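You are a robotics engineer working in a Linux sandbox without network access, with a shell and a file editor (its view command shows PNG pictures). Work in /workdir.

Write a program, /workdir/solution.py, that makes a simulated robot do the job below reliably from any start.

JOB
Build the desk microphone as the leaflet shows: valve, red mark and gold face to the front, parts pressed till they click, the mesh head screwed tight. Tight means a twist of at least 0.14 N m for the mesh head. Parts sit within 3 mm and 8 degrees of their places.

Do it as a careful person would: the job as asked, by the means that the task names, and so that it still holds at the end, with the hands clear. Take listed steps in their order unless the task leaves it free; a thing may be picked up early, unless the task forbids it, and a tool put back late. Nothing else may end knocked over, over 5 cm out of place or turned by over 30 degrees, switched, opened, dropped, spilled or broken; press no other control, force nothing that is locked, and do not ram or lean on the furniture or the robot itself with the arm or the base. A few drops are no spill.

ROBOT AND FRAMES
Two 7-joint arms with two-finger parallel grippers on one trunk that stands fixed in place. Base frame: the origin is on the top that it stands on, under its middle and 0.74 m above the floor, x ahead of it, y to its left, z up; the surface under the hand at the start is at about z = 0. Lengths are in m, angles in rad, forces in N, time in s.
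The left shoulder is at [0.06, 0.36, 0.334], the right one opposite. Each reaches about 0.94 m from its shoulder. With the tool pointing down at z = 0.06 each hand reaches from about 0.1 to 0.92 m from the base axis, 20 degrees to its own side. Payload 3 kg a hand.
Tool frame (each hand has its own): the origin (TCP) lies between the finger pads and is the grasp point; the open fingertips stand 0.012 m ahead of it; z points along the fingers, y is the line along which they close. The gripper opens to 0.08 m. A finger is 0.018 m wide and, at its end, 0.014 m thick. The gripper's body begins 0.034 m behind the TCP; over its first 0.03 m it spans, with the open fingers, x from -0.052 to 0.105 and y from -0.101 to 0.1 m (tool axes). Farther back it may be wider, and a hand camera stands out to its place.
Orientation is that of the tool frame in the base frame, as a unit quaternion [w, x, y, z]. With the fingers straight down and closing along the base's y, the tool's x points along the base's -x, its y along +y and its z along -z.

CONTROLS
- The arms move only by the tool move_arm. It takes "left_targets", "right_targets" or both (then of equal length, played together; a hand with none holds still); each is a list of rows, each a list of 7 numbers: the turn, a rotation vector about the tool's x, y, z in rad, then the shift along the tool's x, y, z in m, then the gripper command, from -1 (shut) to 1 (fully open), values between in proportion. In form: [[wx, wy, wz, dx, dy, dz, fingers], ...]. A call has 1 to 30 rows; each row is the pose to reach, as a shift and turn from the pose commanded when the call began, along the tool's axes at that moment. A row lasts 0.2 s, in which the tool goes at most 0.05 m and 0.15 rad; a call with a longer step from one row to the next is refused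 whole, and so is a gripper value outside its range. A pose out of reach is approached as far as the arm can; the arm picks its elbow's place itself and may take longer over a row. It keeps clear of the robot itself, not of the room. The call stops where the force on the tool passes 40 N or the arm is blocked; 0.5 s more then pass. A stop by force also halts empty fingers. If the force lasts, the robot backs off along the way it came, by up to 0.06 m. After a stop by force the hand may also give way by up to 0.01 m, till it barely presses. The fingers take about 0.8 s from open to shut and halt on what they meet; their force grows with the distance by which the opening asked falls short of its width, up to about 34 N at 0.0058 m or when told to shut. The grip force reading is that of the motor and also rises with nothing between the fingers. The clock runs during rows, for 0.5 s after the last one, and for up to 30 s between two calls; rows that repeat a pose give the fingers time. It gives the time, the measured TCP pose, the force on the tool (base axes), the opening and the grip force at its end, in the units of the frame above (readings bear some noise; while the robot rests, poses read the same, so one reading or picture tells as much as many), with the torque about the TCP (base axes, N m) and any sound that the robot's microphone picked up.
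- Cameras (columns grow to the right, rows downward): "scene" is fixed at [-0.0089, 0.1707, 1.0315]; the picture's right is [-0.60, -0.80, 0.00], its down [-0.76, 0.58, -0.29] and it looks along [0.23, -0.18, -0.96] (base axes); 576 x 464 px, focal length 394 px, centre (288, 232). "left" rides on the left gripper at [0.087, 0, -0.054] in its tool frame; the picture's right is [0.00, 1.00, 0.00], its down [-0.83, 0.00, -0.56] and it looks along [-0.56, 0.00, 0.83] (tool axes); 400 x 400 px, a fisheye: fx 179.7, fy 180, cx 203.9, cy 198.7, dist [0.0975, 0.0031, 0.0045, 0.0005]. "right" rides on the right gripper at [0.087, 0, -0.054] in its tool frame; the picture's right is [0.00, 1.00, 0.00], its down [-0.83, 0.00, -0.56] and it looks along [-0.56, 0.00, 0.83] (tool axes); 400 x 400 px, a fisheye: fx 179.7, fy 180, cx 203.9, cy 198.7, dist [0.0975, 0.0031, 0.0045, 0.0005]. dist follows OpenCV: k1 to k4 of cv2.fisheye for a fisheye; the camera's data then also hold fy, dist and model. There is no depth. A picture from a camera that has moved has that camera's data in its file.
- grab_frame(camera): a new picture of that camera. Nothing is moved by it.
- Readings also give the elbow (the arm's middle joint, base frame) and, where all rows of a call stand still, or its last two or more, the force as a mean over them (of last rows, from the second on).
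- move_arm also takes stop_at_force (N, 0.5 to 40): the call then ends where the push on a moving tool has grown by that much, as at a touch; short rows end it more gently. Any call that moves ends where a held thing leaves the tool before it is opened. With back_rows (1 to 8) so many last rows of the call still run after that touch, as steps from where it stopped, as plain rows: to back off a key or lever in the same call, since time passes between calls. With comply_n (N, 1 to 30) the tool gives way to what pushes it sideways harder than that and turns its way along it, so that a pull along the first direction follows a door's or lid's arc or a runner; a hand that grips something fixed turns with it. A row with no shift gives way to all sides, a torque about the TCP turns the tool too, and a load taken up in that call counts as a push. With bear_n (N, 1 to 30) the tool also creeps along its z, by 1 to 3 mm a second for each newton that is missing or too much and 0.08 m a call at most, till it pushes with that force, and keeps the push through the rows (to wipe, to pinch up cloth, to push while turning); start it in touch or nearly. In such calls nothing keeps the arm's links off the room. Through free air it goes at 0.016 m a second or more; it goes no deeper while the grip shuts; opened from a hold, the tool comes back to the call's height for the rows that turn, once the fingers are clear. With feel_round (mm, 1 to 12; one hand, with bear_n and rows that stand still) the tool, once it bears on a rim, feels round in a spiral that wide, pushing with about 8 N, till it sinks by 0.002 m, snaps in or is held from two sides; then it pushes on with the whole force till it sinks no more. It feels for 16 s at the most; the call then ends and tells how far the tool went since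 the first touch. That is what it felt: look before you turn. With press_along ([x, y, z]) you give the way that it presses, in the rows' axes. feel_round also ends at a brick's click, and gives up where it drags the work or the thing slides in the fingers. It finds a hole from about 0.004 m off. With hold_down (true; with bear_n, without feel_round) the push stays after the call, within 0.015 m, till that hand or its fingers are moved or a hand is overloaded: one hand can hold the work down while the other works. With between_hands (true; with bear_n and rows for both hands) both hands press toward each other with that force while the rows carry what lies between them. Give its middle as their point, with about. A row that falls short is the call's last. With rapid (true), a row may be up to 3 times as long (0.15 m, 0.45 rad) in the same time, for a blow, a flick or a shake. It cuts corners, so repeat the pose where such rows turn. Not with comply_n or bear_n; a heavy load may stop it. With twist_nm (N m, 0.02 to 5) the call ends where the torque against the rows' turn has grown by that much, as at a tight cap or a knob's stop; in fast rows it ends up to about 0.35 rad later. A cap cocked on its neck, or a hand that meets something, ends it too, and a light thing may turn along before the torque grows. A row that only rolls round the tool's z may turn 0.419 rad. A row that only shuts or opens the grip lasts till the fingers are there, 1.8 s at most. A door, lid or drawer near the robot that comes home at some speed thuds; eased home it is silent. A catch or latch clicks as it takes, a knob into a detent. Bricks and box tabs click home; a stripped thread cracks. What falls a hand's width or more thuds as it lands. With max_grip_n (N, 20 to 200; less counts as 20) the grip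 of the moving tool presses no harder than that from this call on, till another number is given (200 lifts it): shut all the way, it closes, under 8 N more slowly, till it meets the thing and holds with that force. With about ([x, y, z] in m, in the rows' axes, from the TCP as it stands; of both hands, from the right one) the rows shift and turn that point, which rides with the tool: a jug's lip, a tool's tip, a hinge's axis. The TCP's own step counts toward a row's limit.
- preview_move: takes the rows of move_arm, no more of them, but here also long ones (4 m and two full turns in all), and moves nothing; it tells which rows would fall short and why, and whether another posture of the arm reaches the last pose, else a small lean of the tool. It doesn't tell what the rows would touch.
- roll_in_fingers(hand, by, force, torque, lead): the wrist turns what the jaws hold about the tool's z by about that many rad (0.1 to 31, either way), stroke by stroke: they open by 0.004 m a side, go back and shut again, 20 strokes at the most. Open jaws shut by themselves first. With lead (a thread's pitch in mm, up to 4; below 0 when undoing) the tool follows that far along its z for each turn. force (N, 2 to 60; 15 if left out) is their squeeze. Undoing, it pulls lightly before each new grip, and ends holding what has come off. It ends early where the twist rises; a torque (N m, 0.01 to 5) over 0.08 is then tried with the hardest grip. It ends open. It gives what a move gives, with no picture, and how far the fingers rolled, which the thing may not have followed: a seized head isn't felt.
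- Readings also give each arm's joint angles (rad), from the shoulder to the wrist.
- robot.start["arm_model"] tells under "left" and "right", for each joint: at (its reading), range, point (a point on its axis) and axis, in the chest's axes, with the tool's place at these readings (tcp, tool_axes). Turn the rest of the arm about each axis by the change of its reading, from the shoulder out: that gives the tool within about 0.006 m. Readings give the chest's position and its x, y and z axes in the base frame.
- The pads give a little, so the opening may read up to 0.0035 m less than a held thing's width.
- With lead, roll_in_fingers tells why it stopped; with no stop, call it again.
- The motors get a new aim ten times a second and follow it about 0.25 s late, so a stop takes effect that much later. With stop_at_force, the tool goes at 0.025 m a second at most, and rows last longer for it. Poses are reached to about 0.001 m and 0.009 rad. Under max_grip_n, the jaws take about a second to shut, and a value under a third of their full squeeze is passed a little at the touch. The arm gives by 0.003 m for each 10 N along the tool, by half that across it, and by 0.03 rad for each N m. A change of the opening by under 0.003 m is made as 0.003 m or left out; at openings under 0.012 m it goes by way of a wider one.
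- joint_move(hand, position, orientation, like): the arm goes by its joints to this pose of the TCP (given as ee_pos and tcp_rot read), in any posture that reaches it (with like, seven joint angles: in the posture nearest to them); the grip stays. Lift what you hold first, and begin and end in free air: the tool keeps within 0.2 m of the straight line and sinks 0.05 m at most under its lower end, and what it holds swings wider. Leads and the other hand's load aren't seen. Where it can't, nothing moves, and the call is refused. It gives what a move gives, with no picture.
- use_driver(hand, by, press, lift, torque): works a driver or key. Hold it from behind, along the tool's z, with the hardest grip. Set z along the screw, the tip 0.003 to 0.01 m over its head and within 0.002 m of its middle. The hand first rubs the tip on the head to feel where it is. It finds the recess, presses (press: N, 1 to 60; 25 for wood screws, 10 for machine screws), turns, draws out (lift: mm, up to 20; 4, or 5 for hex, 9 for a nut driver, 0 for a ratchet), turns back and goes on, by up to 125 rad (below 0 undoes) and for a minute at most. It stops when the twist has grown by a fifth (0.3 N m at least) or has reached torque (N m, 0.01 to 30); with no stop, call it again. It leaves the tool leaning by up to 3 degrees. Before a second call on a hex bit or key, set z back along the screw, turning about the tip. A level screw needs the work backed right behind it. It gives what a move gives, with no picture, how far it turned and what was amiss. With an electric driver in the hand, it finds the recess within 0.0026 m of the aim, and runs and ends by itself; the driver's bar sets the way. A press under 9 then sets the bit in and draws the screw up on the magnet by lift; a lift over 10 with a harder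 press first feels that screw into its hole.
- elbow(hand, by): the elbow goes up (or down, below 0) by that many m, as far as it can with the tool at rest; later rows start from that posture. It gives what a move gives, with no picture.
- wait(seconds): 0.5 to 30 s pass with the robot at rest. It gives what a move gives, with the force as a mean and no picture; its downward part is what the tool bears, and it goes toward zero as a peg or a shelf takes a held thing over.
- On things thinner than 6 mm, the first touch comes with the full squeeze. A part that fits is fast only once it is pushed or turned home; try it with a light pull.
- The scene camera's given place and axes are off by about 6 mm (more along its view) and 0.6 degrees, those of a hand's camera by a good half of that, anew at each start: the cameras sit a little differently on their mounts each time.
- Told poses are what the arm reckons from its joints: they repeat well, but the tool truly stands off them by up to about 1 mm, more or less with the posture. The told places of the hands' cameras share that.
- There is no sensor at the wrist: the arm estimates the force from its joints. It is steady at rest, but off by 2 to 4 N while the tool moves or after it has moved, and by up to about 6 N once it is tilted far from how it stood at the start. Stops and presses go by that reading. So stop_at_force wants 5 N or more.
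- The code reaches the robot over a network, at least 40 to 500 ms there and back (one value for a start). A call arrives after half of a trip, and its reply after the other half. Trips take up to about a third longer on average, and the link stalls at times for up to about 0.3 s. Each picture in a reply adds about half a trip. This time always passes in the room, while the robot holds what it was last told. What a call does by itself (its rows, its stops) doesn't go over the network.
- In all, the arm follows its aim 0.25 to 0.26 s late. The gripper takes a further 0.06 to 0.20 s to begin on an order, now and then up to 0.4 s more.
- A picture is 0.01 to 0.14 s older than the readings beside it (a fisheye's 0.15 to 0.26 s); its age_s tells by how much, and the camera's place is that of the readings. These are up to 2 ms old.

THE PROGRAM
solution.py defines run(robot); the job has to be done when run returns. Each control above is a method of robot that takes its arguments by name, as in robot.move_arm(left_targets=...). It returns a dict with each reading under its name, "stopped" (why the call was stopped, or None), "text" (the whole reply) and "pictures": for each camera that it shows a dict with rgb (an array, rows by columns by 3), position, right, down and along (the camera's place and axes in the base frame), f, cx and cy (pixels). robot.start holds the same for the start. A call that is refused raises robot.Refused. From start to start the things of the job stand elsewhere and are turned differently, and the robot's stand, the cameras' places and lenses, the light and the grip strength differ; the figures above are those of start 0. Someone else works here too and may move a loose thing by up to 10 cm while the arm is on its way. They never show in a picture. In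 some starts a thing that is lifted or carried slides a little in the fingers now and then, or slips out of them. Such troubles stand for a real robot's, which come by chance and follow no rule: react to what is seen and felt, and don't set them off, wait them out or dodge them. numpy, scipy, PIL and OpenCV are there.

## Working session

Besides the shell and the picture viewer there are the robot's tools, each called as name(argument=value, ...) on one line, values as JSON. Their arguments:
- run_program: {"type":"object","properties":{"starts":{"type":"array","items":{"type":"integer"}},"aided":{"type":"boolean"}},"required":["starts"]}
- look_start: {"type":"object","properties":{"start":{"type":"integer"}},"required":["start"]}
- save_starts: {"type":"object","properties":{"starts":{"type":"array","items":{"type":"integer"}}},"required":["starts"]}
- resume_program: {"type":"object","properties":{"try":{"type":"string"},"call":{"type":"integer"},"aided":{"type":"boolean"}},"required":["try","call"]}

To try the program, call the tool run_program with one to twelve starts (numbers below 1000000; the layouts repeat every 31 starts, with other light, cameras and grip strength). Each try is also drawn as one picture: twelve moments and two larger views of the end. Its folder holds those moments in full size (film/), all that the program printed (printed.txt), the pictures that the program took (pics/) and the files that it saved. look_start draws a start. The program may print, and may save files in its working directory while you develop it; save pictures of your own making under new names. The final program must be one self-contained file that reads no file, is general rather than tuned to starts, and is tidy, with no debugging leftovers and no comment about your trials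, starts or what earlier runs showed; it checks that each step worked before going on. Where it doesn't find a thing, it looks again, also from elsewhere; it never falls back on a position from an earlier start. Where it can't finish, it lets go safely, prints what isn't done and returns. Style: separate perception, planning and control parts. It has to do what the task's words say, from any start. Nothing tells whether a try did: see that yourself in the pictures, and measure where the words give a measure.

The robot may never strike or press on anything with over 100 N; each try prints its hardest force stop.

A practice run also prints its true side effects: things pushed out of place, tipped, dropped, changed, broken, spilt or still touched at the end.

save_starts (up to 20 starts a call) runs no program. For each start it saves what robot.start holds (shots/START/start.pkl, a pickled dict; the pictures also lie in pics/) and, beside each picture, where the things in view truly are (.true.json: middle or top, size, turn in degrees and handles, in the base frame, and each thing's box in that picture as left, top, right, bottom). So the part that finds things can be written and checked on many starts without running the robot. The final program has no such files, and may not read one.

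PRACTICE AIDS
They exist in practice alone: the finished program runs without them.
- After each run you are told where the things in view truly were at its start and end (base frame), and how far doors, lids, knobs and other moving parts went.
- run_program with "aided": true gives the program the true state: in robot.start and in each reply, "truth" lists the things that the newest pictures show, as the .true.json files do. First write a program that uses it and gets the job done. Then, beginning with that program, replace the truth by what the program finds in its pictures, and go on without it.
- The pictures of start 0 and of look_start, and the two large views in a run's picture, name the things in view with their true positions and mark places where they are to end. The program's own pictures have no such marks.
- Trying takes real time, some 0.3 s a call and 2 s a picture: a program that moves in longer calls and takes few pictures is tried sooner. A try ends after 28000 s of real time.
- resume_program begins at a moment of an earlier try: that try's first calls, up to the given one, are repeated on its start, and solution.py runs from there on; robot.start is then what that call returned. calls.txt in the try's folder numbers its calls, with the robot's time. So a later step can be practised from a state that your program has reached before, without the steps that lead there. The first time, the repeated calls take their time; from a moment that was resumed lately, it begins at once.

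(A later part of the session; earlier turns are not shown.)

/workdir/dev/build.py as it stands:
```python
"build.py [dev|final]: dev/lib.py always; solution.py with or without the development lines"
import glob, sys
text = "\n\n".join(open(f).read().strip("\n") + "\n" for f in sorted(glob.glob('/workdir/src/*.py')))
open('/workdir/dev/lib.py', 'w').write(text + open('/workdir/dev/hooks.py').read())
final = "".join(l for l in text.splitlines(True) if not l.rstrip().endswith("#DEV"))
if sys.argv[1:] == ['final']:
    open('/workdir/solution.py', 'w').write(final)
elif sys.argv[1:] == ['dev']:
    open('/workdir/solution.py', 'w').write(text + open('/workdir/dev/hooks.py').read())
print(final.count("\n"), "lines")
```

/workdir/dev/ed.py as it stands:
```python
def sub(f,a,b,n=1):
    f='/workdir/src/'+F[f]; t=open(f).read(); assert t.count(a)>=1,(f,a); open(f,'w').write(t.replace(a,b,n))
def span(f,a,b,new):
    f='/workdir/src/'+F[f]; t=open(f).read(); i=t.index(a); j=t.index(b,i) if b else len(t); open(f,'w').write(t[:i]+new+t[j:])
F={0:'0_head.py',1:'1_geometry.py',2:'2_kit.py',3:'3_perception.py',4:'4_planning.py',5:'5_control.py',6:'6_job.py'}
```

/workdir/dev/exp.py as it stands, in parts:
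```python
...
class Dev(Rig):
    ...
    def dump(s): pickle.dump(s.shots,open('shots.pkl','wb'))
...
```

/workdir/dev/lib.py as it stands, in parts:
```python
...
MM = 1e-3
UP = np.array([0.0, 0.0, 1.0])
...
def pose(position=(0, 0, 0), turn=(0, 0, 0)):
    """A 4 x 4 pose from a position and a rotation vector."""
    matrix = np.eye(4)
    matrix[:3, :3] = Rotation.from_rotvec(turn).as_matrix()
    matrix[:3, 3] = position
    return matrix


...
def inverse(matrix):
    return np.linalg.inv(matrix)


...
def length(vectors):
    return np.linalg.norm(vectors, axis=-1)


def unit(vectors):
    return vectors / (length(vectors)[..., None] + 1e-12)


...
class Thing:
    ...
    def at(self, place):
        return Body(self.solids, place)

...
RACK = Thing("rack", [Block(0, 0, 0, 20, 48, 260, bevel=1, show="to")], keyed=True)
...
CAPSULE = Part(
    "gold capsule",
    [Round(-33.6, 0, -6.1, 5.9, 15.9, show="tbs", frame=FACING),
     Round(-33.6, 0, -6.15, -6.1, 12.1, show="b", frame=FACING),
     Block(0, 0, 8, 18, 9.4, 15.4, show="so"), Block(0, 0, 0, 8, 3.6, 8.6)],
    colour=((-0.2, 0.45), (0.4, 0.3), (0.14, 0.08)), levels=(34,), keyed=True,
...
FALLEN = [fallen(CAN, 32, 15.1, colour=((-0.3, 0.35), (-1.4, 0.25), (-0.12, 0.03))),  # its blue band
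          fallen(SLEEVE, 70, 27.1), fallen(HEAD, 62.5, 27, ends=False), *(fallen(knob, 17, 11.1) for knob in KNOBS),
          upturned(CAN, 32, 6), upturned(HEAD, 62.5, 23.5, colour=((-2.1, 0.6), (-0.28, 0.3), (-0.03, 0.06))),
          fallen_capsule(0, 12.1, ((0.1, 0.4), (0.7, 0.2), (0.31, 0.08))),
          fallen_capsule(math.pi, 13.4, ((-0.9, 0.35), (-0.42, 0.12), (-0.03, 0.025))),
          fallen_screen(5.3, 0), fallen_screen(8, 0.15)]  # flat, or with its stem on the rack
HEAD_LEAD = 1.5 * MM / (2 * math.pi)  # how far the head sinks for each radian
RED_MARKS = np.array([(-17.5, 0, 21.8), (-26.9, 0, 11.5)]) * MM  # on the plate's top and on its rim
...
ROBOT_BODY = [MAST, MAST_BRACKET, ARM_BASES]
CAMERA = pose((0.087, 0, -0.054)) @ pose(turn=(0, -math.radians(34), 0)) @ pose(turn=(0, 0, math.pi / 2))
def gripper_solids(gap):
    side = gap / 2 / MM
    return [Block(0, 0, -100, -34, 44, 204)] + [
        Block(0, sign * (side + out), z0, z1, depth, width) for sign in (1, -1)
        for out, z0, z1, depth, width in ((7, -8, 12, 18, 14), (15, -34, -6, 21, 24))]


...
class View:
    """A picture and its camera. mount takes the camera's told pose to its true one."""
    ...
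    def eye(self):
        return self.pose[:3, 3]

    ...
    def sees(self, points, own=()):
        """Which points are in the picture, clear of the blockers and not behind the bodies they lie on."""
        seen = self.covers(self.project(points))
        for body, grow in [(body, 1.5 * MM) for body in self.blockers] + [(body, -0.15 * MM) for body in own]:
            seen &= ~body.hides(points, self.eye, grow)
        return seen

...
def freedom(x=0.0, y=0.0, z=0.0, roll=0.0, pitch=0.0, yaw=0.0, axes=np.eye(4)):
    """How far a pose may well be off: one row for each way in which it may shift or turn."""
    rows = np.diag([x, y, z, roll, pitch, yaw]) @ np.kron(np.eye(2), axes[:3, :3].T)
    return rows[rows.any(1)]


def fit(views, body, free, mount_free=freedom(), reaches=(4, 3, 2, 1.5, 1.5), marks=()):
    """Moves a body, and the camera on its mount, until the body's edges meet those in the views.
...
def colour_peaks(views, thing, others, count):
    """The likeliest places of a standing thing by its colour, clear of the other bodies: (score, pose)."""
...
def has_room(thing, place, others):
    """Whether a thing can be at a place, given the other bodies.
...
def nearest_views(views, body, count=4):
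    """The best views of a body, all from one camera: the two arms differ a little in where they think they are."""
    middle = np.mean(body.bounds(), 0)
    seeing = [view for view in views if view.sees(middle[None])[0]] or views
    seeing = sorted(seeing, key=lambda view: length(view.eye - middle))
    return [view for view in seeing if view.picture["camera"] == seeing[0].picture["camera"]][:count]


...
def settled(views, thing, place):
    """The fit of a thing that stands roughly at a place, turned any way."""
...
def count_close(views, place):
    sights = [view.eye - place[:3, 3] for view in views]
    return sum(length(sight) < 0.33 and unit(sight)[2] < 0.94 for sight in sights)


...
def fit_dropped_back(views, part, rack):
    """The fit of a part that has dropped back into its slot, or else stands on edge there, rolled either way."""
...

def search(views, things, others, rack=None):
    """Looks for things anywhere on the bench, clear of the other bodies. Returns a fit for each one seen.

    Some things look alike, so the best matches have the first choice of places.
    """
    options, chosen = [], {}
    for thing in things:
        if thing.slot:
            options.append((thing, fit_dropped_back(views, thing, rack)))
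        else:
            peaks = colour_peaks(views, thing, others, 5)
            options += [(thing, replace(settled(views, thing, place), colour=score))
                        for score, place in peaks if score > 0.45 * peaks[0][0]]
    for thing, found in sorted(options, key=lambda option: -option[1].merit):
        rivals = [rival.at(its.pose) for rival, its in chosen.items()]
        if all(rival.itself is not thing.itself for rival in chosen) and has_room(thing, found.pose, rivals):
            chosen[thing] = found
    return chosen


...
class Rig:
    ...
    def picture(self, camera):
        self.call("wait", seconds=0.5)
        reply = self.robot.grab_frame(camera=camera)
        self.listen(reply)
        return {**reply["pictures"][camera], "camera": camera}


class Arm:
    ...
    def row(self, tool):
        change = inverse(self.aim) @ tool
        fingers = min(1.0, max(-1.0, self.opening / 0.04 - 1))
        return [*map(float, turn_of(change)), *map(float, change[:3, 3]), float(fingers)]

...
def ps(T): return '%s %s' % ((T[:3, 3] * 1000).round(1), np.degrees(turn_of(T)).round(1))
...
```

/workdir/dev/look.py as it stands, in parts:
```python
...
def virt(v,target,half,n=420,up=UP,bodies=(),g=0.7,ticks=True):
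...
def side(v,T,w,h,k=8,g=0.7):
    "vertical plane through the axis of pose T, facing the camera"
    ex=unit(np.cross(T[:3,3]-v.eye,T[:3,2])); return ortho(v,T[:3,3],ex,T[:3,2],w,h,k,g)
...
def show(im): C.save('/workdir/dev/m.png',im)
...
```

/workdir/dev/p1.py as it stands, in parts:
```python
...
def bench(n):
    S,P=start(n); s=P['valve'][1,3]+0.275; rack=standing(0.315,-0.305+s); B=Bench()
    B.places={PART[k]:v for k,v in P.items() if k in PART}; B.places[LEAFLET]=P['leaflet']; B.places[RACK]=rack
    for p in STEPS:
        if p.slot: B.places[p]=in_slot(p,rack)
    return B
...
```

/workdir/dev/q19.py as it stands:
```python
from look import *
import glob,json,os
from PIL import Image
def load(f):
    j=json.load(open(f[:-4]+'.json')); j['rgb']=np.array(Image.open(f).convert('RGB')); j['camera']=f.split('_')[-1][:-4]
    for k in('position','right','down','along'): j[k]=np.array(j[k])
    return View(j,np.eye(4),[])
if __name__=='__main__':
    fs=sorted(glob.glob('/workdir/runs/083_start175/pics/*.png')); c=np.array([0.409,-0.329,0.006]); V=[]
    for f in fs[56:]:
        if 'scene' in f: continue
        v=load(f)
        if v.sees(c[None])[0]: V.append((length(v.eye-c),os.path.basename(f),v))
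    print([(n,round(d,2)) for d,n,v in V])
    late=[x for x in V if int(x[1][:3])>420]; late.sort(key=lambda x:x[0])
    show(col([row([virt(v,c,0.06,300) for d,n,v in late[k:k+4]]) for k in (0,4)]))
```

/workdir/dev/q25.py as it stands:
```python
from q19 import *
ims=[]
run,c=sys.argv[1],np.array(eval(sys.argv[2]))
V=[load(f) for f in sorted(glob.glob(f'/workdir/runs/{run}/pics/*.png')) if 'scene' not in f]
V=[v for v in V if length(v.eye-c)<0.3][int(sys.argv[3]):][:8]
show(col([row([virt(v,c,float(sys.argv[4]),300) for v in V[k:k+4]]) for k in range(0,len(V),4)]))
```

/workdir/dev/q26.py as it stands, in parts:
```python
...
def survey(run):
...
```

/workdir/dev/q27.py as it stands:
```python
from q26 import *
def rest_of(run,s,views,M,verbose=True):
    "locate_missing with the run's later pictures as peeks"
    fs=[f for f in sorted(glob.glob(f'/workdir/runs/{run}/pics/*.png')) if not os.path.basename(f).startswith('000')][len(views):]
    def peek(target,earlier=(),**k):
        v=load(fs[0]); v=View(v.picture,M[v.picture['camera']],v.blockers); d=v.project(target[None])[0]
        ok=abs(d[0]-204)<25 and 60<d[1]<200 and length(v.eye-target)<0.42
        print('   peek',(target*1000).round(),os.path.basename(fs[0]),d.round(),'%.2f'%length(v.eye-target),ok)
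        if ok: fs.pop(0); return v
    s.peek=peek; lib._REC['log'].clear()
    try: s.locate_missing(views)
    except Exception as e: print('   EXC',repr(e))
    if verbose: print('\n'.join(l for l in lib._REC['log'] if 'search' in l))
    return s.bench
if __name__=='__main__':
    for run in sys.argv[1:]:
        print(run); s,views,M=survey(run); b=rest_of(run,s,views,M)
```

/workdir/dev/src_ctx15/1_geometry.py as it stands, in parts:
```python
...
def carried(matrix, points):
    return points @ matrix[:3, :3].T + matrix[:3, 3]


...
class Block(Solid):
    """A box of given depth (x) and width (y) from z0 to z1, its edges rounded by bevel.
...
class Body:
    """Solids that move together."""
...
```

```bash
cd /workdir/dev && cat > q28.py <<'EOF'
from q19 import *
for run in sys.argv[1:]:
    fs=sorted(glob.glob(f'/workdir/runs/{run}/pics/*.png'),key=lambda f:int(os.path.basename(f).split('_')[0]))
    print(run)
    for f in fs[-32:]:
        v=load(f); T=v.pose@inverse(CAMERA); d=v.pose[:3,:3]@unit(np.array([0,-0.18,1])); p=v.eye+d*(0.03-v.eye[2])/d[2]
        print('  ',os.path.basename(f),'tcp',(T[:3,3]*1000).round(),'aim',(p*1000).round())
EOF
python q28.py 090_start202 090_start204; cat ../src/4_planning.py | sed -n 215,465p
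```

```text
090_start202
   425_right.png tcp [107.  96. 104.] aim [72. 75. 30.]
   429_right.png tcp [109.  96.  37.] aim [58. 67. 30.]
   434_right.png tcp [108.  96. 105.] aim [73. 76. 30.]
   439_right.png tcp [296. -57. 246.] aim [294. -62.  30.]
   442_right.png tcp [296. -56. 225.] aim [292. -66.  30.]
   448_right.png tcp [296. -56. 258.] aim [294. -59.  30.]
   452_right.png tcp [296. -56. 219.] aim [311. -42.  30.]
   697_right.png tcp [297. -56. 174.] aim [298. -56.  30.]
   703_right.png tcp [392. 132. 105.] aim [438. 106.  30.]
   707_right.png tcp [392. 131.  18.] aim [443. 101.  30.]
   713_right.png tcp [392. 130. 104.] aim [438. 104.  30.]
   717_right.png tcp [233. -11.  87.] aim [229. -65.  30.]
   720_right.png tcp [234. -11.  67.] aim [231. -67.  30.]
   734_right.png tcp [234. -11.  97.] aim [231. -64.  30.]
   742_left.png tcp [ 457. -116.  145.] aim [ 470. -128.   30.]
   754_right.png tcp [ 256. -570.  154.] aim [ 256. -596.   30.]
   760_right.png tcp [ 643. -450.  214.] aim [ 717. -451.   30.]
   765_right.png tcp [370. -40. 144.] aim [352. -40.  30.]
   770_right.png tcp [207. 208. 153.] aim [182. 208.  30.]
   775_right.png tcp [179. 204. 104.] aim [206. 250.  30.]
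   779_right.png tcp [179. 205.  18.] aim [209. 255.  30.]
   784_right.png tcp [180. 204. 104.] aim [206. 249.  30.]
   799_right.png tcp [ 257. -121.   87.] aim [233. -73.  30.]
   803_right.png tcp [ 259. -123.   66.] aim [234. -74.  30.]
   818_right.png tcp [ 258. -124.   97.] aim [234. -77.  30.]
   826_left.png tcp [ 286. -399.  267.] aim [ 400. -430.   30.]
   829_left.png tcp [ 315. -405.  219.] aim [ 314. -567.   30.]
   833_left.png tcp [ 315. -405.  169.] aim [ 314. -498.   30.]
   838_left.png tcp [ 315. -405.  219.] aim [ 315. -566.   30.]
   842_left.png tcp [238. -68. 233.] aim [ 275. -247.   30.]
   845_left.png tcp [238. -69. 213.] aim [ 269. -220.   30.]
   856_left.png tcp [239. -71. 242.] aim [ 279. -261.   30.]
090_start204
   733_right.png tcp [389. 197. 105.] aim [389. 144.  30.]
   738_right.png tcp [389. 199.  18.] aim [389. 140.  30.]
   744_right.png tcp [389. 199. 104.] aim [389. 146.  30.]
   748_right.png tcp [238.  28.  86.] aim [245. -26.  30.]
   752_right.png tcp [237.  28.  65.] aim [244. -27.  30.]
   771_right.png tcp [238.  27.  96.] aim [245. -26.  30.]
   777_right.png tcp [ 439. -119.  144.] aim [ 451. -106.   30.]
   780_right.png tcp [ 520. -221.  215.] aim [ 573. -168.   30.]
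   784_left.png tcp [498. 322. 154.] aim [525. 323.  30.]
   788_left.png tcp [362. -60. 144.] aim [349. -48.  30.]
   791_left.png tcp [ 320. -278.  144.] aim [ 333. -291.   30.]
   794_left.png tcp [161. -69. 144.] aim [161. -52.  30.]
   801_right.png tcp [ 78. 226. 154.] aim [ 78. 253.  30.]
   806_right.png tcp [188. 297. 105.] aim [195. 293.  30.]
   810_right.png tcp [189. 296.  18.] aim [269. 250.  30.]
   815_right.png tcp [189. 296. 104.] aim [196. 292.  30.]
   819_right.png tcp [280. -76.  87.] aim [294. -96.  30.]
   822_right.png tcp [280. -76.  66.] aim [ 307. -113.   30.]
   845_right.png tcp [189. 296.  59.] aim [215. 252.  30.]
   853_right.png tcp [188. 297. 105.] aim [190. 296.  30.]
   857_right.png tcp [189. 297.  19.] aim [277. 246.  30.]
   862_right.png tcp [190. 296. 105.] aim [191. 295.  30.]
   875_right.png tcp [278. -77.  87.] aim [269. -98.  30.]
   879_right.png tcp [277. -78.  65.] aim [ 259. -122.   30.]
   926_right.png tcp [278. -77.  97.] aim [273. -87.  30.]
   934_left.png tcp [ 287. -345.  267.] aim [ 402. -376.   30.]
   937_left.png tcp [ 316. -352.  219.] aim [ 314. -514.   30.]
   942_left.png tcp [ 317. -351.  169.] aim [ 317. -443.   30.]
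   947_left.png tcp [ 316. -351.  219.] aim [ 316. -511.   30.]
   950_left.png tcp [252. -27. 233.] aim [ 313. -196.   30.]
   954_left.png tcp [252. -25. 212.] aim [ 307. -164.   30.]
   963_left.png tcp [252. -25. 243.] aim [ 322. -204.   30.]
            return math.inf, -math.inf, None
        slack = self.arm_slack(joints.reshape(-1, 7)).reshape(joints.shape[:2]).min(0)
        reserve = np.minimum(joints - JOINT_RANGES[:, 0], JOINT_RANGES[:, 1] - joints).min((0, 2))
        cost = (slack_cost(slack) + 0.25 * np.abs(joints[0] - EASY_POSTURE) @ POSTURE_WEIGHTS
                + 2 * np.maximum(0.35 - reserve, 0))
        if near is not None:
            cost += 0.1 * np.abs(joints[0] - near).sum(1)
        best = cost.argmin()
        return cost[best], slack[best], joints[0, best]

    def passable(self, start, goal, least):
        count = max(2, math.ceil(np.abs(goal - start).max() / 0.03))
        line = start + np.linspace(0, 1, count + 1)[:, None] * (goal - start)
        from_ends = np.minimum(np.abs(line - start).max(1), np.abs(line - goal).max(1))
        return bool((self.slack(line) >= least + np.minimum(0.04 * from_ends, 0.008)).all())

    def route(self, start, goal):
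        """Postures that lead from start to goal by straight joint moves, or None."""
        if self.slack(start)[0] < -0.006:
            return self.route_from_above(start, goal)
        least = min(0.0, *self.slack([start, goal])) - 0.001
        if self.passable(start, goal, least):
            return [goal]
        random = np.random.default_rng(0)
        trees = [[(start, None)], [(goal, None)]]
        low, high = JOINT_RANGES[:, 0] + JOINT_RESERVE, JOINT_RANGES[:, 1] - JOINT_RESERVE
        for attempt in range(400):
            grown, facing = trees[attempt % 2], trees[1 - attempt % 2]
            if attempt < 16:
                root = grown[0][0]
                aim = self.nearest(raised(arm_frames(self.hand, root)[TOOL], 0.04 * (1 + attempt // 2)), root)
            else:
                aim = grown[random.integers(len(grown))][0] + random.normal(0, random.uniform(0.1, 0.6), 7)
            if aim is None or self.slack(aim := np.clip(aim, low, high))[0] < 0.005:
                continue
            parent = min(grown, key=lambda node: length(node[0] - aim))
            if not self.passable(parent[0], aim, least):
                continue
            grown.append((aim, parent))
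            for partner in sorted(facing, key=lambda node: length(node[0] - aim))[:2]:
                if self.passable(aim, partner[0], least):
                    ends = (grown[-1], partner) if attempt % 2 == 0 else (partner, grown[-1])
                    return self.shortened(lineage(ends[0])[::-1] + lineage(ends[1]), least)[1:]
        return None

    def route_from_above(self, start, goal):
        """A route that first rises straight out of what may stand around the tool."""
        tool, rise = arm_frames(self.hand, start)[TOOL], [start]
        for height in np.arange(0.02, 0.25, 0.02):
            if (posture := self.nearest(raised(tool, height), rise[-1])) is None:
                break
            rise.append(posture)
            if self.slack(posture)[0] >= 0:
                onward = self.route(posture, goal)
                return onward and rise[1:] + onward
        return None

    def nearest(self, tool, joints):
        """The posture nearest to joints that reaches a tool pose, or None."""
        options = postures(self.hand, tool, 0.04)
        options = options[~np.isnan(options).any(1)]
        return options[length(options - joints).argmin()] if len(options) else None

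    def shortened(self, path, least):
        short = [0]
        while short[-1] < len(path) - 1:
            here = short[-1]
            short.append(next((k for k in range(len(path) - 1, here + 1, -1)
                               if self.passable(path[here], path[k], least)), here + 1))
        return [path[k] for k in short]


def lineage(node):
    return [node[0]] + (lineage(node[1]) if node[1] else [])


def slack_cost(slack):
    return 2 * (np.maximum(AMPLE - slack, 0) / AMPLE) ** 2 + 3 * np.maximum(1 - slack / MM, 0)


def direct_legs(hand, start, goal):
    """Splits a straight joint move into legs on which the tool stays near its own straight line."""
    share = np.linspace(0, 1, 13)[:, None]
    track = arm_frames(hand, start + share * (goal - start))[:, TOOL, :3, 3]
    bow = length(track - track[0] - share * (track[-1] - track[0])).max()
    sag = min(track[0, 2], track[-1, 2]) - track[:, 2].min()
    if bow < 0.12 and sag < 0.03:
        return [goal]
    middle = (start + goal) / 2
    return direct_legs(hand, start, middle) + direct_legs(hand, middle, goal)


def tool_pose(position, yaw, pitch=0.0):
    """Fingers down, the camera trailing the heading yaw; pitch swings the fingers toward that heading."""
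    return pose(position, (0, 0, yaw)) @ pose(turn=(0, math.pi - pitch, 0))


def look_pose(target, distance, heading, tilt, ahead):
    """The tool pose from which the camera sees a target. Angles are in degrees.

    The line of sight has that heading and that tilt from straight down; it lies ahead of the fingers' direction.
    """
    heading, tilt, ahead = np.radians([heading, tilt, ahead])
    tool = tool_pose((0, 0, 0), heading, tilt - ahead)
    sight = tool_pose((0, 0, 0), heading, tilt)[:3, 2]
    return pose(target - distance * sight - carried(tool, CAMERA[:3, 3])) @ tool


PITCHES = np.radians([0, 10, -10, 20, -20, 25, 30, -30, -40, 40, -50, -55])
LOOK_HEIGHT = 0.105     # at this height the fingers pass over every loose part
HOVER = 0.025           # how far a carried part stays above what takes it
PARKING_SPOTS = [np.array([x, y]) for x in np.arange(0.18, 0.41, 0.02) for y in np.arange(-0.22, 0.25, 0.02)]


@dataclass
class Stroke:
    """A straight way down: from a posture at some height to the tool pose low."""
    low: np.ndarray
    height: float
    posture: np.ndarray = None
    cost: float = math.inf
    slack: float = -math.inf


def pick_opening(hold):
    return min(0.08, (hold.width + 16) * MM)


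def release_opening(hold):
    return min(0.08, (hold.width + 10) * MM)


def grip_pose(hold, heading, pitch):
    """The tool in the part's frame. A leaning finger is drawn back, so that its tip stays where it was."""
    dip = max(12 * math.cos(pitch) + 9 * abs(math.sin(pitch)) - 12, 0)
    back = pose(np.array([-6 * math.sin(pitch) - hold.setback, 0, dip]) * MM)
    return pose(np.array(hold.point) * MM, (0, 0, math.radians(heading))) @ back @ tool_pose((0, 0, 0), 0, pitch)


def best_stroke(space, low, height, near=None, least=-0.003):
    tools = np.array([raised(low, height * share) for share in (1, 0.66, 0.33, 0)])
    tool_slack = space.tool_slack(tools).min()
    if tool_slack < least or space.bars(low):
        return Stroke(low, height)
    cost, arm_slack, posture = space.stroke(tools[[0, 3]] if height < 0.1 else tools, near)
    if arm_slack < least:
        return Stroke(low, height)
    return Stroke(low, height, posture, cost + float(slack_cost(tool_slack)), min(tool_slack, arm_slack))


def cheapest(options):
    return min(options, key=lambda option: option.cost)


@dataclass
class Transfer:
    """How a hand takes a part and where it sets it down."""
    hand: str = None
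    hold: Hold = None
    take: Stroke = None
    target: np.ndarray = None
    cost: float = math.inf


def plan_transfer(part, hold, source, targets, spaces):
    """The best way to take a part at source and set it at one of the targets, given two spaces for each hand."""
    best = Transfer()
    for pitch, (source_space, target_space) in itertools.product(PITCHES, spaces):
        shallow = pitch > 0 and not hold.flat  # the camera then tells distances badly
        if (lean_cost := (9 if shallow else 3) * pitch ** 2) >= best.cost:
            continue
        grips = [grip_pose(hold, heading, pitch) for heading in hold.headings]
        rise = max(0.05, LOOK_HEIGHT - (source @ grips[0])[2, 3])
        takes = [best_stroke(source_space, source @ grip, rise) for grip in grips]
        for target in targets:
            if cheapest(takes).cost + lean_cost >= best.cost:
                break
            sets = [best_stroke(target_space, target @ grip, part.entry * MM + HOVER) for grip in grips]
            for take, set_down in zip(takes, sets) if part.keyed else itertools.product(takes, sets):
                if (cost := take.cost + set_down.cost + lean_cost) < best.cost:
                    cost += 0.08 * np.abs(take.posture - set_down.posture).sum()
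                    best = cheapest([best, Transfer(source_space.hand, hold, take, target, cost)])
    return best


def righted(thing, spots, share):
    """Poses in which a fallen part stands on a spot, a quarter turn nearer to upright.

    The turn stops short by a share of the angle at which the part would tip back.
    """
    low, high = thing.at(np.eye(4)).bounds()
    short = share * math.atan2(high[2] - low[2], high[0] - low[0])
    turned = pose(turn=(0, short - math.pi / 2, 0)) @ pose(-UP * high[2] / 2)
    tipped = raised(turned, -thing.at(turned).bounds()[0][2])
    return [standing(*spot, yaw) @ tipped for spot in spots for yaw in np.radians(np.arange(0, 360, 30))]


def plan_setting(part, held, target, space, near):
    """The best way down to target for a part that sits in the tool's frame at held."""
    yaws = [0] if part.keyed else np.radians(ANY_SIDE)
    return cheapest(best_stroke(space, target @ standing(0, 0, yaw) @ inverse(held), part.entry * MM + HOVER,
                                near, least=-0.005) for yaw in yaws)


def probe_offsets(part):
    """Where to try a part that meets a rim: along the camera's heading, where it is least sure, and across."""
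    step = 0.8 if part is BOARD else 1.1
    offsets = [(along * step, across * 1.3) for across, count in ((0, 4.2), (1, 2.5), (-1, 2.5), (2, 0), (-2, 0))
               for along in range(-int(count / step), int(count / step) + 1)]
    return np.array(sorted(offsets, key=lambda offset: math.hypot(offset[0] / 2, offset[1]))) * MM


def parking_spots(obstacles, count):
    """The places on the bench that have the most room around them."""
    points = np.column_stack([PARKING_SPOTS, np.full(len(PARKING_SPOTS), 0.01)])
    room = np.min([body.distance(points) for body in [*obstacles, MAST, ARM_GUARDS]], 0)
    spots = []
    for index in np.argsort(-room):
        if room[index] > 0.05 and all(length(points[index, :2] - spot) > 0.05 for spot in spots):
            spots.append(points[index, :2])
    return spots[:count]


@dataclass
class Sweep:
    """A way down with the tool upright, and how far the last joint may turn the tool on from there."""
    hand: str = None
    stroke: Stroke = None
    span: float = 0.0
    cost: float = math.inf


def spun(hand, joints, angle):
    """The posture with the tool turned about its z by the last joint alone."""
    return joints + np.eye(7)[6] * (angle if hand == "right" else -angle)


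def plan_sweep(space, point, front):
    """The best posture for turning something at a point, with the camera near the heading front."""
    angles, best = np.arange(17) * 0.1, Sweep()
    low, high = JOINT_RANGES[6] + (JOINT_RESERVE, -JOINT_RESERVE)
    for turn in np.radians(np.arange(-180, 180, 15)):
        stroke = best_stroke(space, tool_pose(point, front + turn), 0.045)
        if stroke.posture is None:
            continue
        joints = np.array([spun(space.hand, space.nearest(stroke.low, stroke.posture), angle) for angle in angles])
        free = (low < joints[:, 6]) & (joints[:, 6] < high) & (space.slack(joints) > -0.001)
        span = 0.1 * (np.argmin([*free, False]) - 1)
        if span >= 0.9:
            best = cheapest([best, Sweep(space.hand, stroke, span, stroke.cost + 0.5 * abs(turn) - 2 * span)])
    return best
```

```bash
cd /workdir/dev && cat > e.py <<'EOF'
from ed import *
sub(3,'''            options += [(thing, replace(settled(views, thing, place), colour=score))
                        for score, place in peaks if score > 0.45 * peaks[0][0]]
''','''            fits = [replace(settled(views, thing, place), colour=score)
                    for score, place in peaks if score > 0.45 * peaks[0][0]]
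            options += [(thing, found) for found in fits if has_room(thing, found.pose, others)]
''')
EOF
python e.py && python build.py && time python q27.py 090_start202 090_start204 | grep -v "ring\|frame\| can"; python q25.py 090_start203 '(0.329,-0.34,0.033)' 5 0.06; cat ../runs/090_start203/printed.txt; python q28.py 090_start203 | head -5; ls ../runs/090_start203/pics/*.png | wc -l
```

```text
2483 lines
090_start202
   peek [182. 207.  30.] 066_right.png [138. 164.] 0.21 False
   peek [111. 214.  30.] 066_right.png [201. 169.] 0.20 True
  0    0 search head plate [ 232.8 -323.6    0. ] [ 0.   0.  10.4] 0.72 0.72 1
  0    0 search left knob [394.8 130.6   0. ] [0. 0. 0.] 0.70 0.63 2
  0    0 search mesh head [105.6  95.3   0. ] [0. 0. 0.] 0.73 0.50 1
  0    0 search right knob [181.8 206.6   0. ] [0. 0. 0.] 0.64 0.55 0
  0    0 search body sleeve [111.2 214.2   0. ] [0. 0. 0.] 0.68 0.39 0
  0    0 search right knob [181.7 207.5   0. ] [0. 0. 0.] 0.72 0.54 1
  0    0 search body sleeve [114.9 214.8   0. ] [0.  0.  0.1] 0.68 0.41 1
090_start204
   peek [ 133. -249.   30.] 066_right.png [ 499. -480.] 0.51 False
   peek [308. 334.  30.] 066_right.png [199. 167.] 0.20 True
   peek [ 133. -249.   30.] 074_left.png [202. 169.] 0.20 True
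   peek [142. 220.  30.] 082_right.png [198. 168.] 0.20 True
  0    0 search left knob [388.6 195.7   0. ] [0. 0. 0.] 0.71 0.56 2
  0    0 search mesh head [ 132.9 -248.9    0. ] [0. 0. 0.] 0.68 0.32 0
  0    0 search body sleeve [308.5 333.5   0. ] [0. 0. 0.] 0.59 0.44 0
  0    0 search right knob [612. 259.   0.] [0. 0. 0.] 0.00 0.30 0
  0    0 search right knob [187.5 296.8   0. ] [0. 0. 0.] 0.70 0.38 1
  0    0 search body sleeve [307.7 333.3   0. ] [0. 0. 0.] 0.66 0.41 1
  0    0 search mesh head [ 132.9 -248.9    0. ] [0. 0. 0.] 0.68 0.32 0
  0    0 search head plate [ 133.6 -248.     0. ] [  0.    0.  -13.3] 0.80 0.70 1
  0    0 search mesh head [142.4 219.9   0. ] [0. 0. 0.] 0.58 0.51 0
  0    0 search mesh head [148.4 212.8   0. ] [0.  0.  0.1] 0.74 0.51 1
Trying again: the left arm did not get through: the robot refused the move.
Trying again: the fingers did not get down to the head plate.
Trying again: the left arm did not get through: the held thing left the tool.
Trying again: not to be seen: gold capsule.
Trying again: not to be seen: mesh head.
Trying again: not to be seen: gold capsule.
Stopped: nowhere to be found: gold capsule. Not done: fit the gold capsule, fit the mesh head, screw the mesh head tight, fit the left knob, fit the right knob, fit the pop screen.
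090_start203
   786_left.png tcp [166. -17. 206.] aim [118.  31.  30.]
   790_left.png tcp [265.  13. 145.] aim [251.  26.  30.]
   793_left.png tcp [217.  56. 145.] aim [199.  56.  30.]
   796_left.png tcp [161. -69. 145.] aim [161. -50.  30.]
157
real	0m19.926s
user	0m20.029s
sys	0m0.121s
```

View /workdir/dev/m.png

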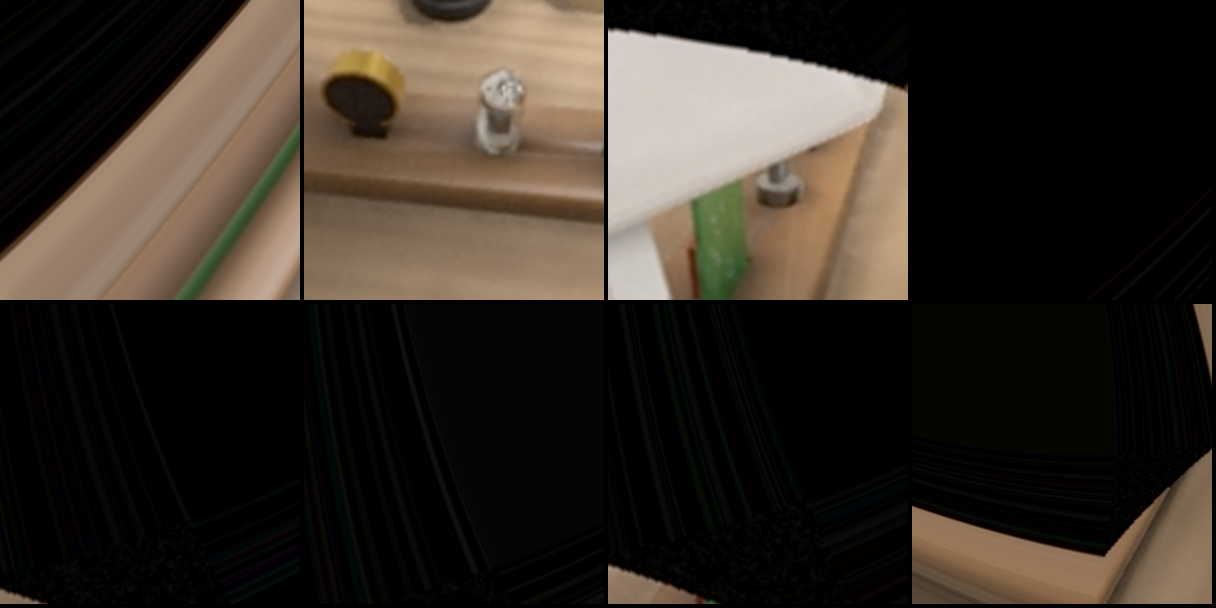

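```bash
cd /workdir/dev && cat > q29.py <<'EOF'
from q26 import *
run='090_start203'; c=np.array([0.329,-0.34,0.033])
s,views,M=survey(run); rack=s.bench.places[RACK]
fs=[f for f in sorted(glob.glob(f'/workdir/runs/{run}/pics/*.png')) if int(os.path.basename(f).split('_')[0])>=495]
V=[]
for f in fs:
    v=load(f); v=View(v.picture,M[v.picture['camera']],v.blockers); v.name=os.path.basename(f)
    if v.sees(c[None])[0] and length(v.eye-c)<0.4: V.append(v)
print([(v.name,round(length(v.eye-c),2)) for v in V]); print('rack',ps(rack))
pickle.dump((rack,[(v.name,v.picture,v.mount) for v in V],{t.name:p for t,p in s.bench.places.items()}),open('q29.pkl','wb'))
show(col([row([virt(v,c,0.05,300) for v in V[k:k+4]]) for k in (0,4)]))
EOF
python q29.py
```

```text
[('502_right.png', np.float64(0.3)), ('510_left.png', np.float64(0.2)), ('514_left.png', np.float64(0.11)), ('518_left.png', np.float64(0.08)), ('523_left.png', np.float64(0.11)), ('528_left.png', np.float64(0.22)), ('543_left.png', np.float64(0.2)), ('547_left.png', np.float64(0.34)), ('550_left.png', np.float64(0.19)), ('554_left.png', np.float64(0.2)), ('557_left.png', np.float64(0.21)), ('585_left.png', np.float64(0.22)), ('589_left.png', np.float64(0.28)), ('623_left.png', np.float64(0.22)), ('638_left.png', np.float64(0.2)), ('648_left.png', np.float64(0.33)), ('715_left.png', np.float64(0.2)), ('718_left.png', np.float64(0.21)), ('752_left.png', np.float64(0.18)), ('756_left.png', np.float64(0.2)), ('772_left.png', np.float64(0.2)), ('783_left.png', np.float64(0.19)), ('815_left.png', np.float64(0.27)), ('818_left.png', np.float64(0.17)), ('841_left.png', np.float64(0.32)), ('929_left.png', np.float64(0.22)), ('932_left.png', np.float64(0.18))]
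rack [ 315.24 -353.07    0.  ] [ 0.    0.   -0.34]
```

View /workdir/dev/m.png

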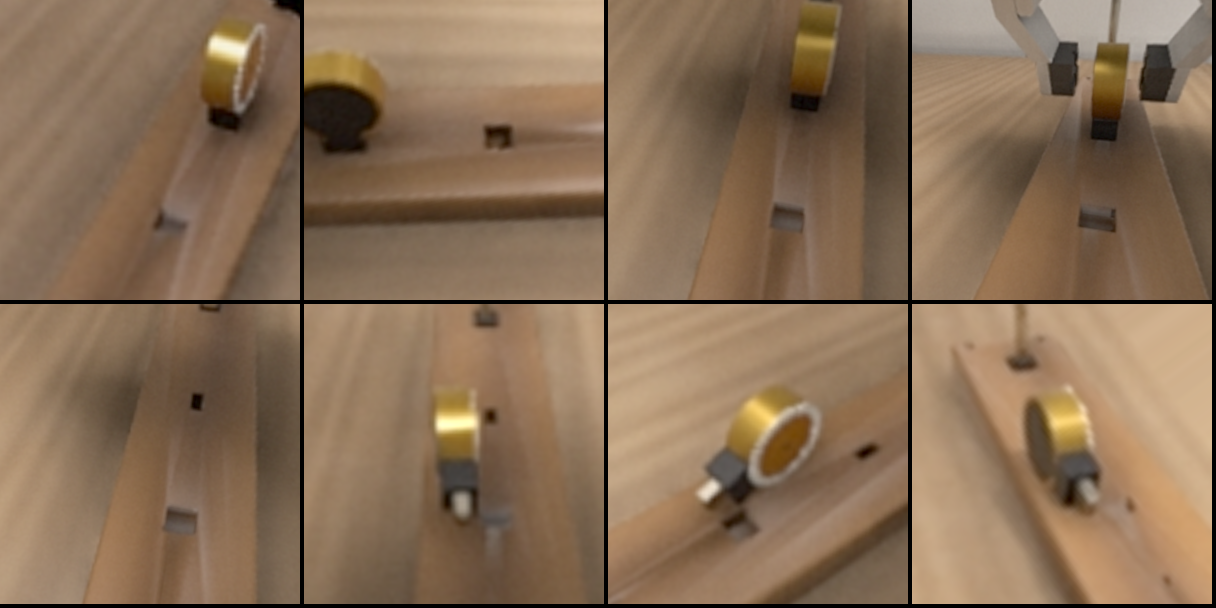

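```bash
cd /workdir/dev && cat > e.py <<'EOF'
from ed import *
sub(2,'HEAD_LEAD =','''CAPSULE_RIMS = [Thing("capsule's rim", [Block(0, 0, floor, floor + 32, 12, 32)], CAPSULE.colour, levels=(floor + 26,),
                      yaws=(-30, 0, 30)) for floor in (0, 20)]  # standing on edge on the bench or on the rack
HEAD_LEAD =''')
sub(3,'def search(views, things','''def fits_on_edge(views):
    """Fits of the capsule for where it may have landed on its rim, with its stem to either side."""
    fits, free = [], freedom(3 * MM, 3 * MM, 0.5 * MM, 0.03, 0.01, 0.1)
    for rim in CAPSULE_RIMS:
        for score, place in colour_peaks(views, rim, ROBOT_BODY, 2):
            near = nearest_views(views, rim.at(place))
            for roll, shift in itertools.product((1.22, -1.22), (-5 * MM, 0, 5 * MM)):
                start = place @ rim.solids[0].pose @ pose((0, shift, 0), (roll, 0, 0)) @ pose(-UP * 33.6 * MM)
                found = fit(near, CAPSULE.at(start), free, reaches=(8, 6, 4, 3, 2, 1.5))
                fits.append(replace(found, colour=score / 2, close=count_close(near, found.pose)))
    return fits


def search(views, things''')
sub(3,'''            options.append((thing, fit_dropped_back(views, thing, rack)))
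''','''            fits = [fit_dropped_back(views, thing, rack)] + (fits_on_edge(views) if thing is CAPSULE else [])
''')
sub(3,'''            options += [(thing, found) for found in fits if has_room(thing, found.pose, others)]
''','''        options += [(thing, found) for found in fits if thing.slot or has_room(thing, found.pose, others)]
''')
EOF
python e.py && python build.py && sed -n '/^class Block/,/^class Body/p' ../src/1_geometry.py | head -60; cat > q30.py <<'EOF'
from q26 import *
rack,L,places=pickle.load(open('q29.pkl','rb'))
V=[]
for n,p,m in L:
    v=View(p,m); v.blockers=[Body(gripper_solids(0.028),v.pose@inverse(m)@inverse(CAMERA)),*ROBOT_BODY]; v.name=n
    if int(n[:3])>=528: V.append(v)
for k in (1,2,3,5,10):
    vs=V[:k]; t=time.time(); F=fits_on_edge(vs); print(k,'%.1fs'%(time.time()-t))
    for f in sorted(F,key=lambda f:-f.merit)[:4]: print('   ',ps(f.pose@pose(UP*0.0336)),'%.2f %.2f %d'%(f.support,f.colour,f.close))
    t=time.time(); S=search(vs,[CAPSULE]+[x for x in FALLEN if x.part is CAPSULE],ROBOT_BODY+[RACK.at(rack)],rack)
    print('  chosen',[(t.name,ps(f.pose),round(f.support,2),f.close) for t,f in S.items()],'%.1fs'%(time.time()-t))
f=max(F,key=lambda f:f.merit); c=carried(f.pose,UP*0.025)
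show(row([virt(v,c,0.04,300,bodies=[CAPSULE.at(f.pose)]) for v in nearest_views(vs,CAPSULE.at(f.pose))]))
EOF
python q30.py
```

```text
2498 lines
class Block(Solid):
    """A box of given depth (x) and width (y) from z0 to z1, its edges rounded by bevel.

    show names the edges that pictures show well: t top, b bottom, s upright ones.
    With o, only those of them count that lie on the box's outline.
    """

    def __init__(self, x, y, z0, z1, depth, width, bevel=0, show="", frame=np.eye(4)):
        self.pose = frame @ pose((x * MM, y * MM, (z0 + z1) / 2 * MM))
        self.half, self.bevel, self.show = np.array([depth, width, z1 - z0]) / 2 * MM, bevel * MM, show
        self.extent = self.half

    def distance(self, points):
        return excess_distance(np.abs((points - self.pose[:3, 3]) @ self.pose[:3, :3]) - self.half)

    def hides(self, points, eye, grow):
        start = (points - self.pose[:3, 3]) @ self.pose[:3, :3]
        half = np.maximum(self.half + grow - 0.3 * self.bevel, 0)
        near, far = slab_span(start, (eye - points) @ self.pose[:3, :3], half)
        return np.maximum(near.max(1), 0) < np.minimum(far.min(1), 1)

    def edges(self, eye, spacing):
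        """Points on the edges as seen from eye, and the edges' directions there."""
        eye = (eye - self.pose[:3, 3]) @ self.pose[:3, :3]
        core = self.half - self.bevel
        points, directions = [np.zeros((0, 3))], [np.zeros((0, 3))]
        for along, (a, b) in enumerate(((1, 2), (0, 2), (0, 1))):
            for side_a, side_b in ((1, 1), (1, -1), (-1, 1), (-1, -1)):
                faces_seen = int(side_a * eye[a] > self.half[a]) + int(side_b * eye[b] > self.half[b])
                name = "s" if along == 2 else "t" if side_b > 0 else "b"
                if name not in self.show or faces_seen == 0 or ("o" in self.show and faces_seen == 2):
                    continue
                direction = np.eye(3)[along]
                line = spread(core[along], spacing)[:, None] * direction
                line[:, a], line[:, b] = side_a * core[a], side_b * core[b]
                outward = unit(np.cross(direction, eye - line))
                outward *= np.sign(outward[:, a] * side_a + outward[:, b] * side_b)[:, None]
                points.append(line + outward * self.bevel)
                directions.append(np.tile(direction, (len(line), 1)))
        return carried(self.pose, np.vstack(points)), np.vstack(directions) @ self.pose[:3, :3].T


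def spread(half, spacing):
    """Evenly spaced places within +-half that keep away from both ends."""
    count = max(1, round(2 * half / spacing))
    return np.linspace(-half, half, count + 2)[1:-1]


@dataclass
class Body:
1 0.5s
    [ 328.29 -343.41   36.02] [-69.86  -2.22   3.2 ] 0.79 0.21 1
    [ 328.42 -345.55   35.51] [-70.61  -2.13   3.02] 0.79 0.21 1
    [ 327.48 -342.92   35.96] [69.94 -0.36 -0.65] 0.75 0.21 1
    [ 327.98 -334.23   35.18] [-71.1   -2.14   3.22] 0.67 0.21 1
  chosen [('gold capsule', '[ 330.3  -374.89   24.46] [-69.86  -2.22   3.2 ]', 0.79, np.int64(1))] 6.8s
2 0.8s
    [ 329.27 -346.8    37.01] [68.42  2.21  2.93] 0.74 0.17 2
    [ 329.32 -346.68   37.06] [68.39  2.47  3.25] 0.72 0.17 2
    [ 329.27 -346.9    36.99] [-68.52  -1.76   2.84] 0.67 0.17 2
    [ 328.39 -342.38   36.37] [69.39  2.06  2.88] 0.64 0.17 2
  chosen [('gold capsule', '[ 327.36 -315.61   24.66] [68.42  2.21  2.93]', 0.74, np.int64(2))] 10.4s
3 1.2s
    [ 329.23 -346.77   36.98] [68.48  2.33  3.09] 0.72 0.18 3
    [ 329.35 -346.95   36.95] [-68.55  -1.64   2.68] 0.69 0.18 2
    [ 328.56 -342.14   36.06] [-69.76  -2.93   4.19] 0.62 0.18 2
    [ 328.71 -343.29   35.58] [70.46  2.39  3.41] 0.59 0.18 3
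  chosen [('gold capsule', '[ 327.21 -315.58   24.67] [68.48  2.33  3.09]', 0.72, np.int64(3))] 13.9s
5 1.3s
    [ 326.74 -311.24   17.76] [-67.3   -3.54   4.87] 0.41 0.10 3
    [ 325.9  -308.03   16.2 ] [69.63  1.05  1.61] 0.40 0.10 3
    [ 325.74 -303.78   16.53] [-69.08  -1.18   1.48] 0.38 0.10 3
    [ 325.71 -303.28   16.7 ] [-68.75  -1.08   1.34] 0.37 0.10 3
  chosen [('fallen gold capsule', '[591.66  44.61   0.  ] [ 0.    0.   94.41]', 0.5, np.int64(1))] 17.5s
10 1.2s
    [ 329.89 -347.31   36.44] [-69.25  -1.45   2.8 ] 0.76 0.15 4
    [ 330.51 -347.09   36.02] [69.99  3.86  5.35] 0.73 0.15 3
    [ 330.55 -347.27   35.98] [69.92  3.66  5.1 ] 0.72 0.15 3
    [ 330.56 -347.21   36.03] [69.93  3.64  5.07] 0.72 0.15 3
  chosen [('gold capsule', '[ 331.43 -378.7    24.54] [-69.25  -1.45   2.8 ]', 0.76, np.int64(4))] 18.4s
```

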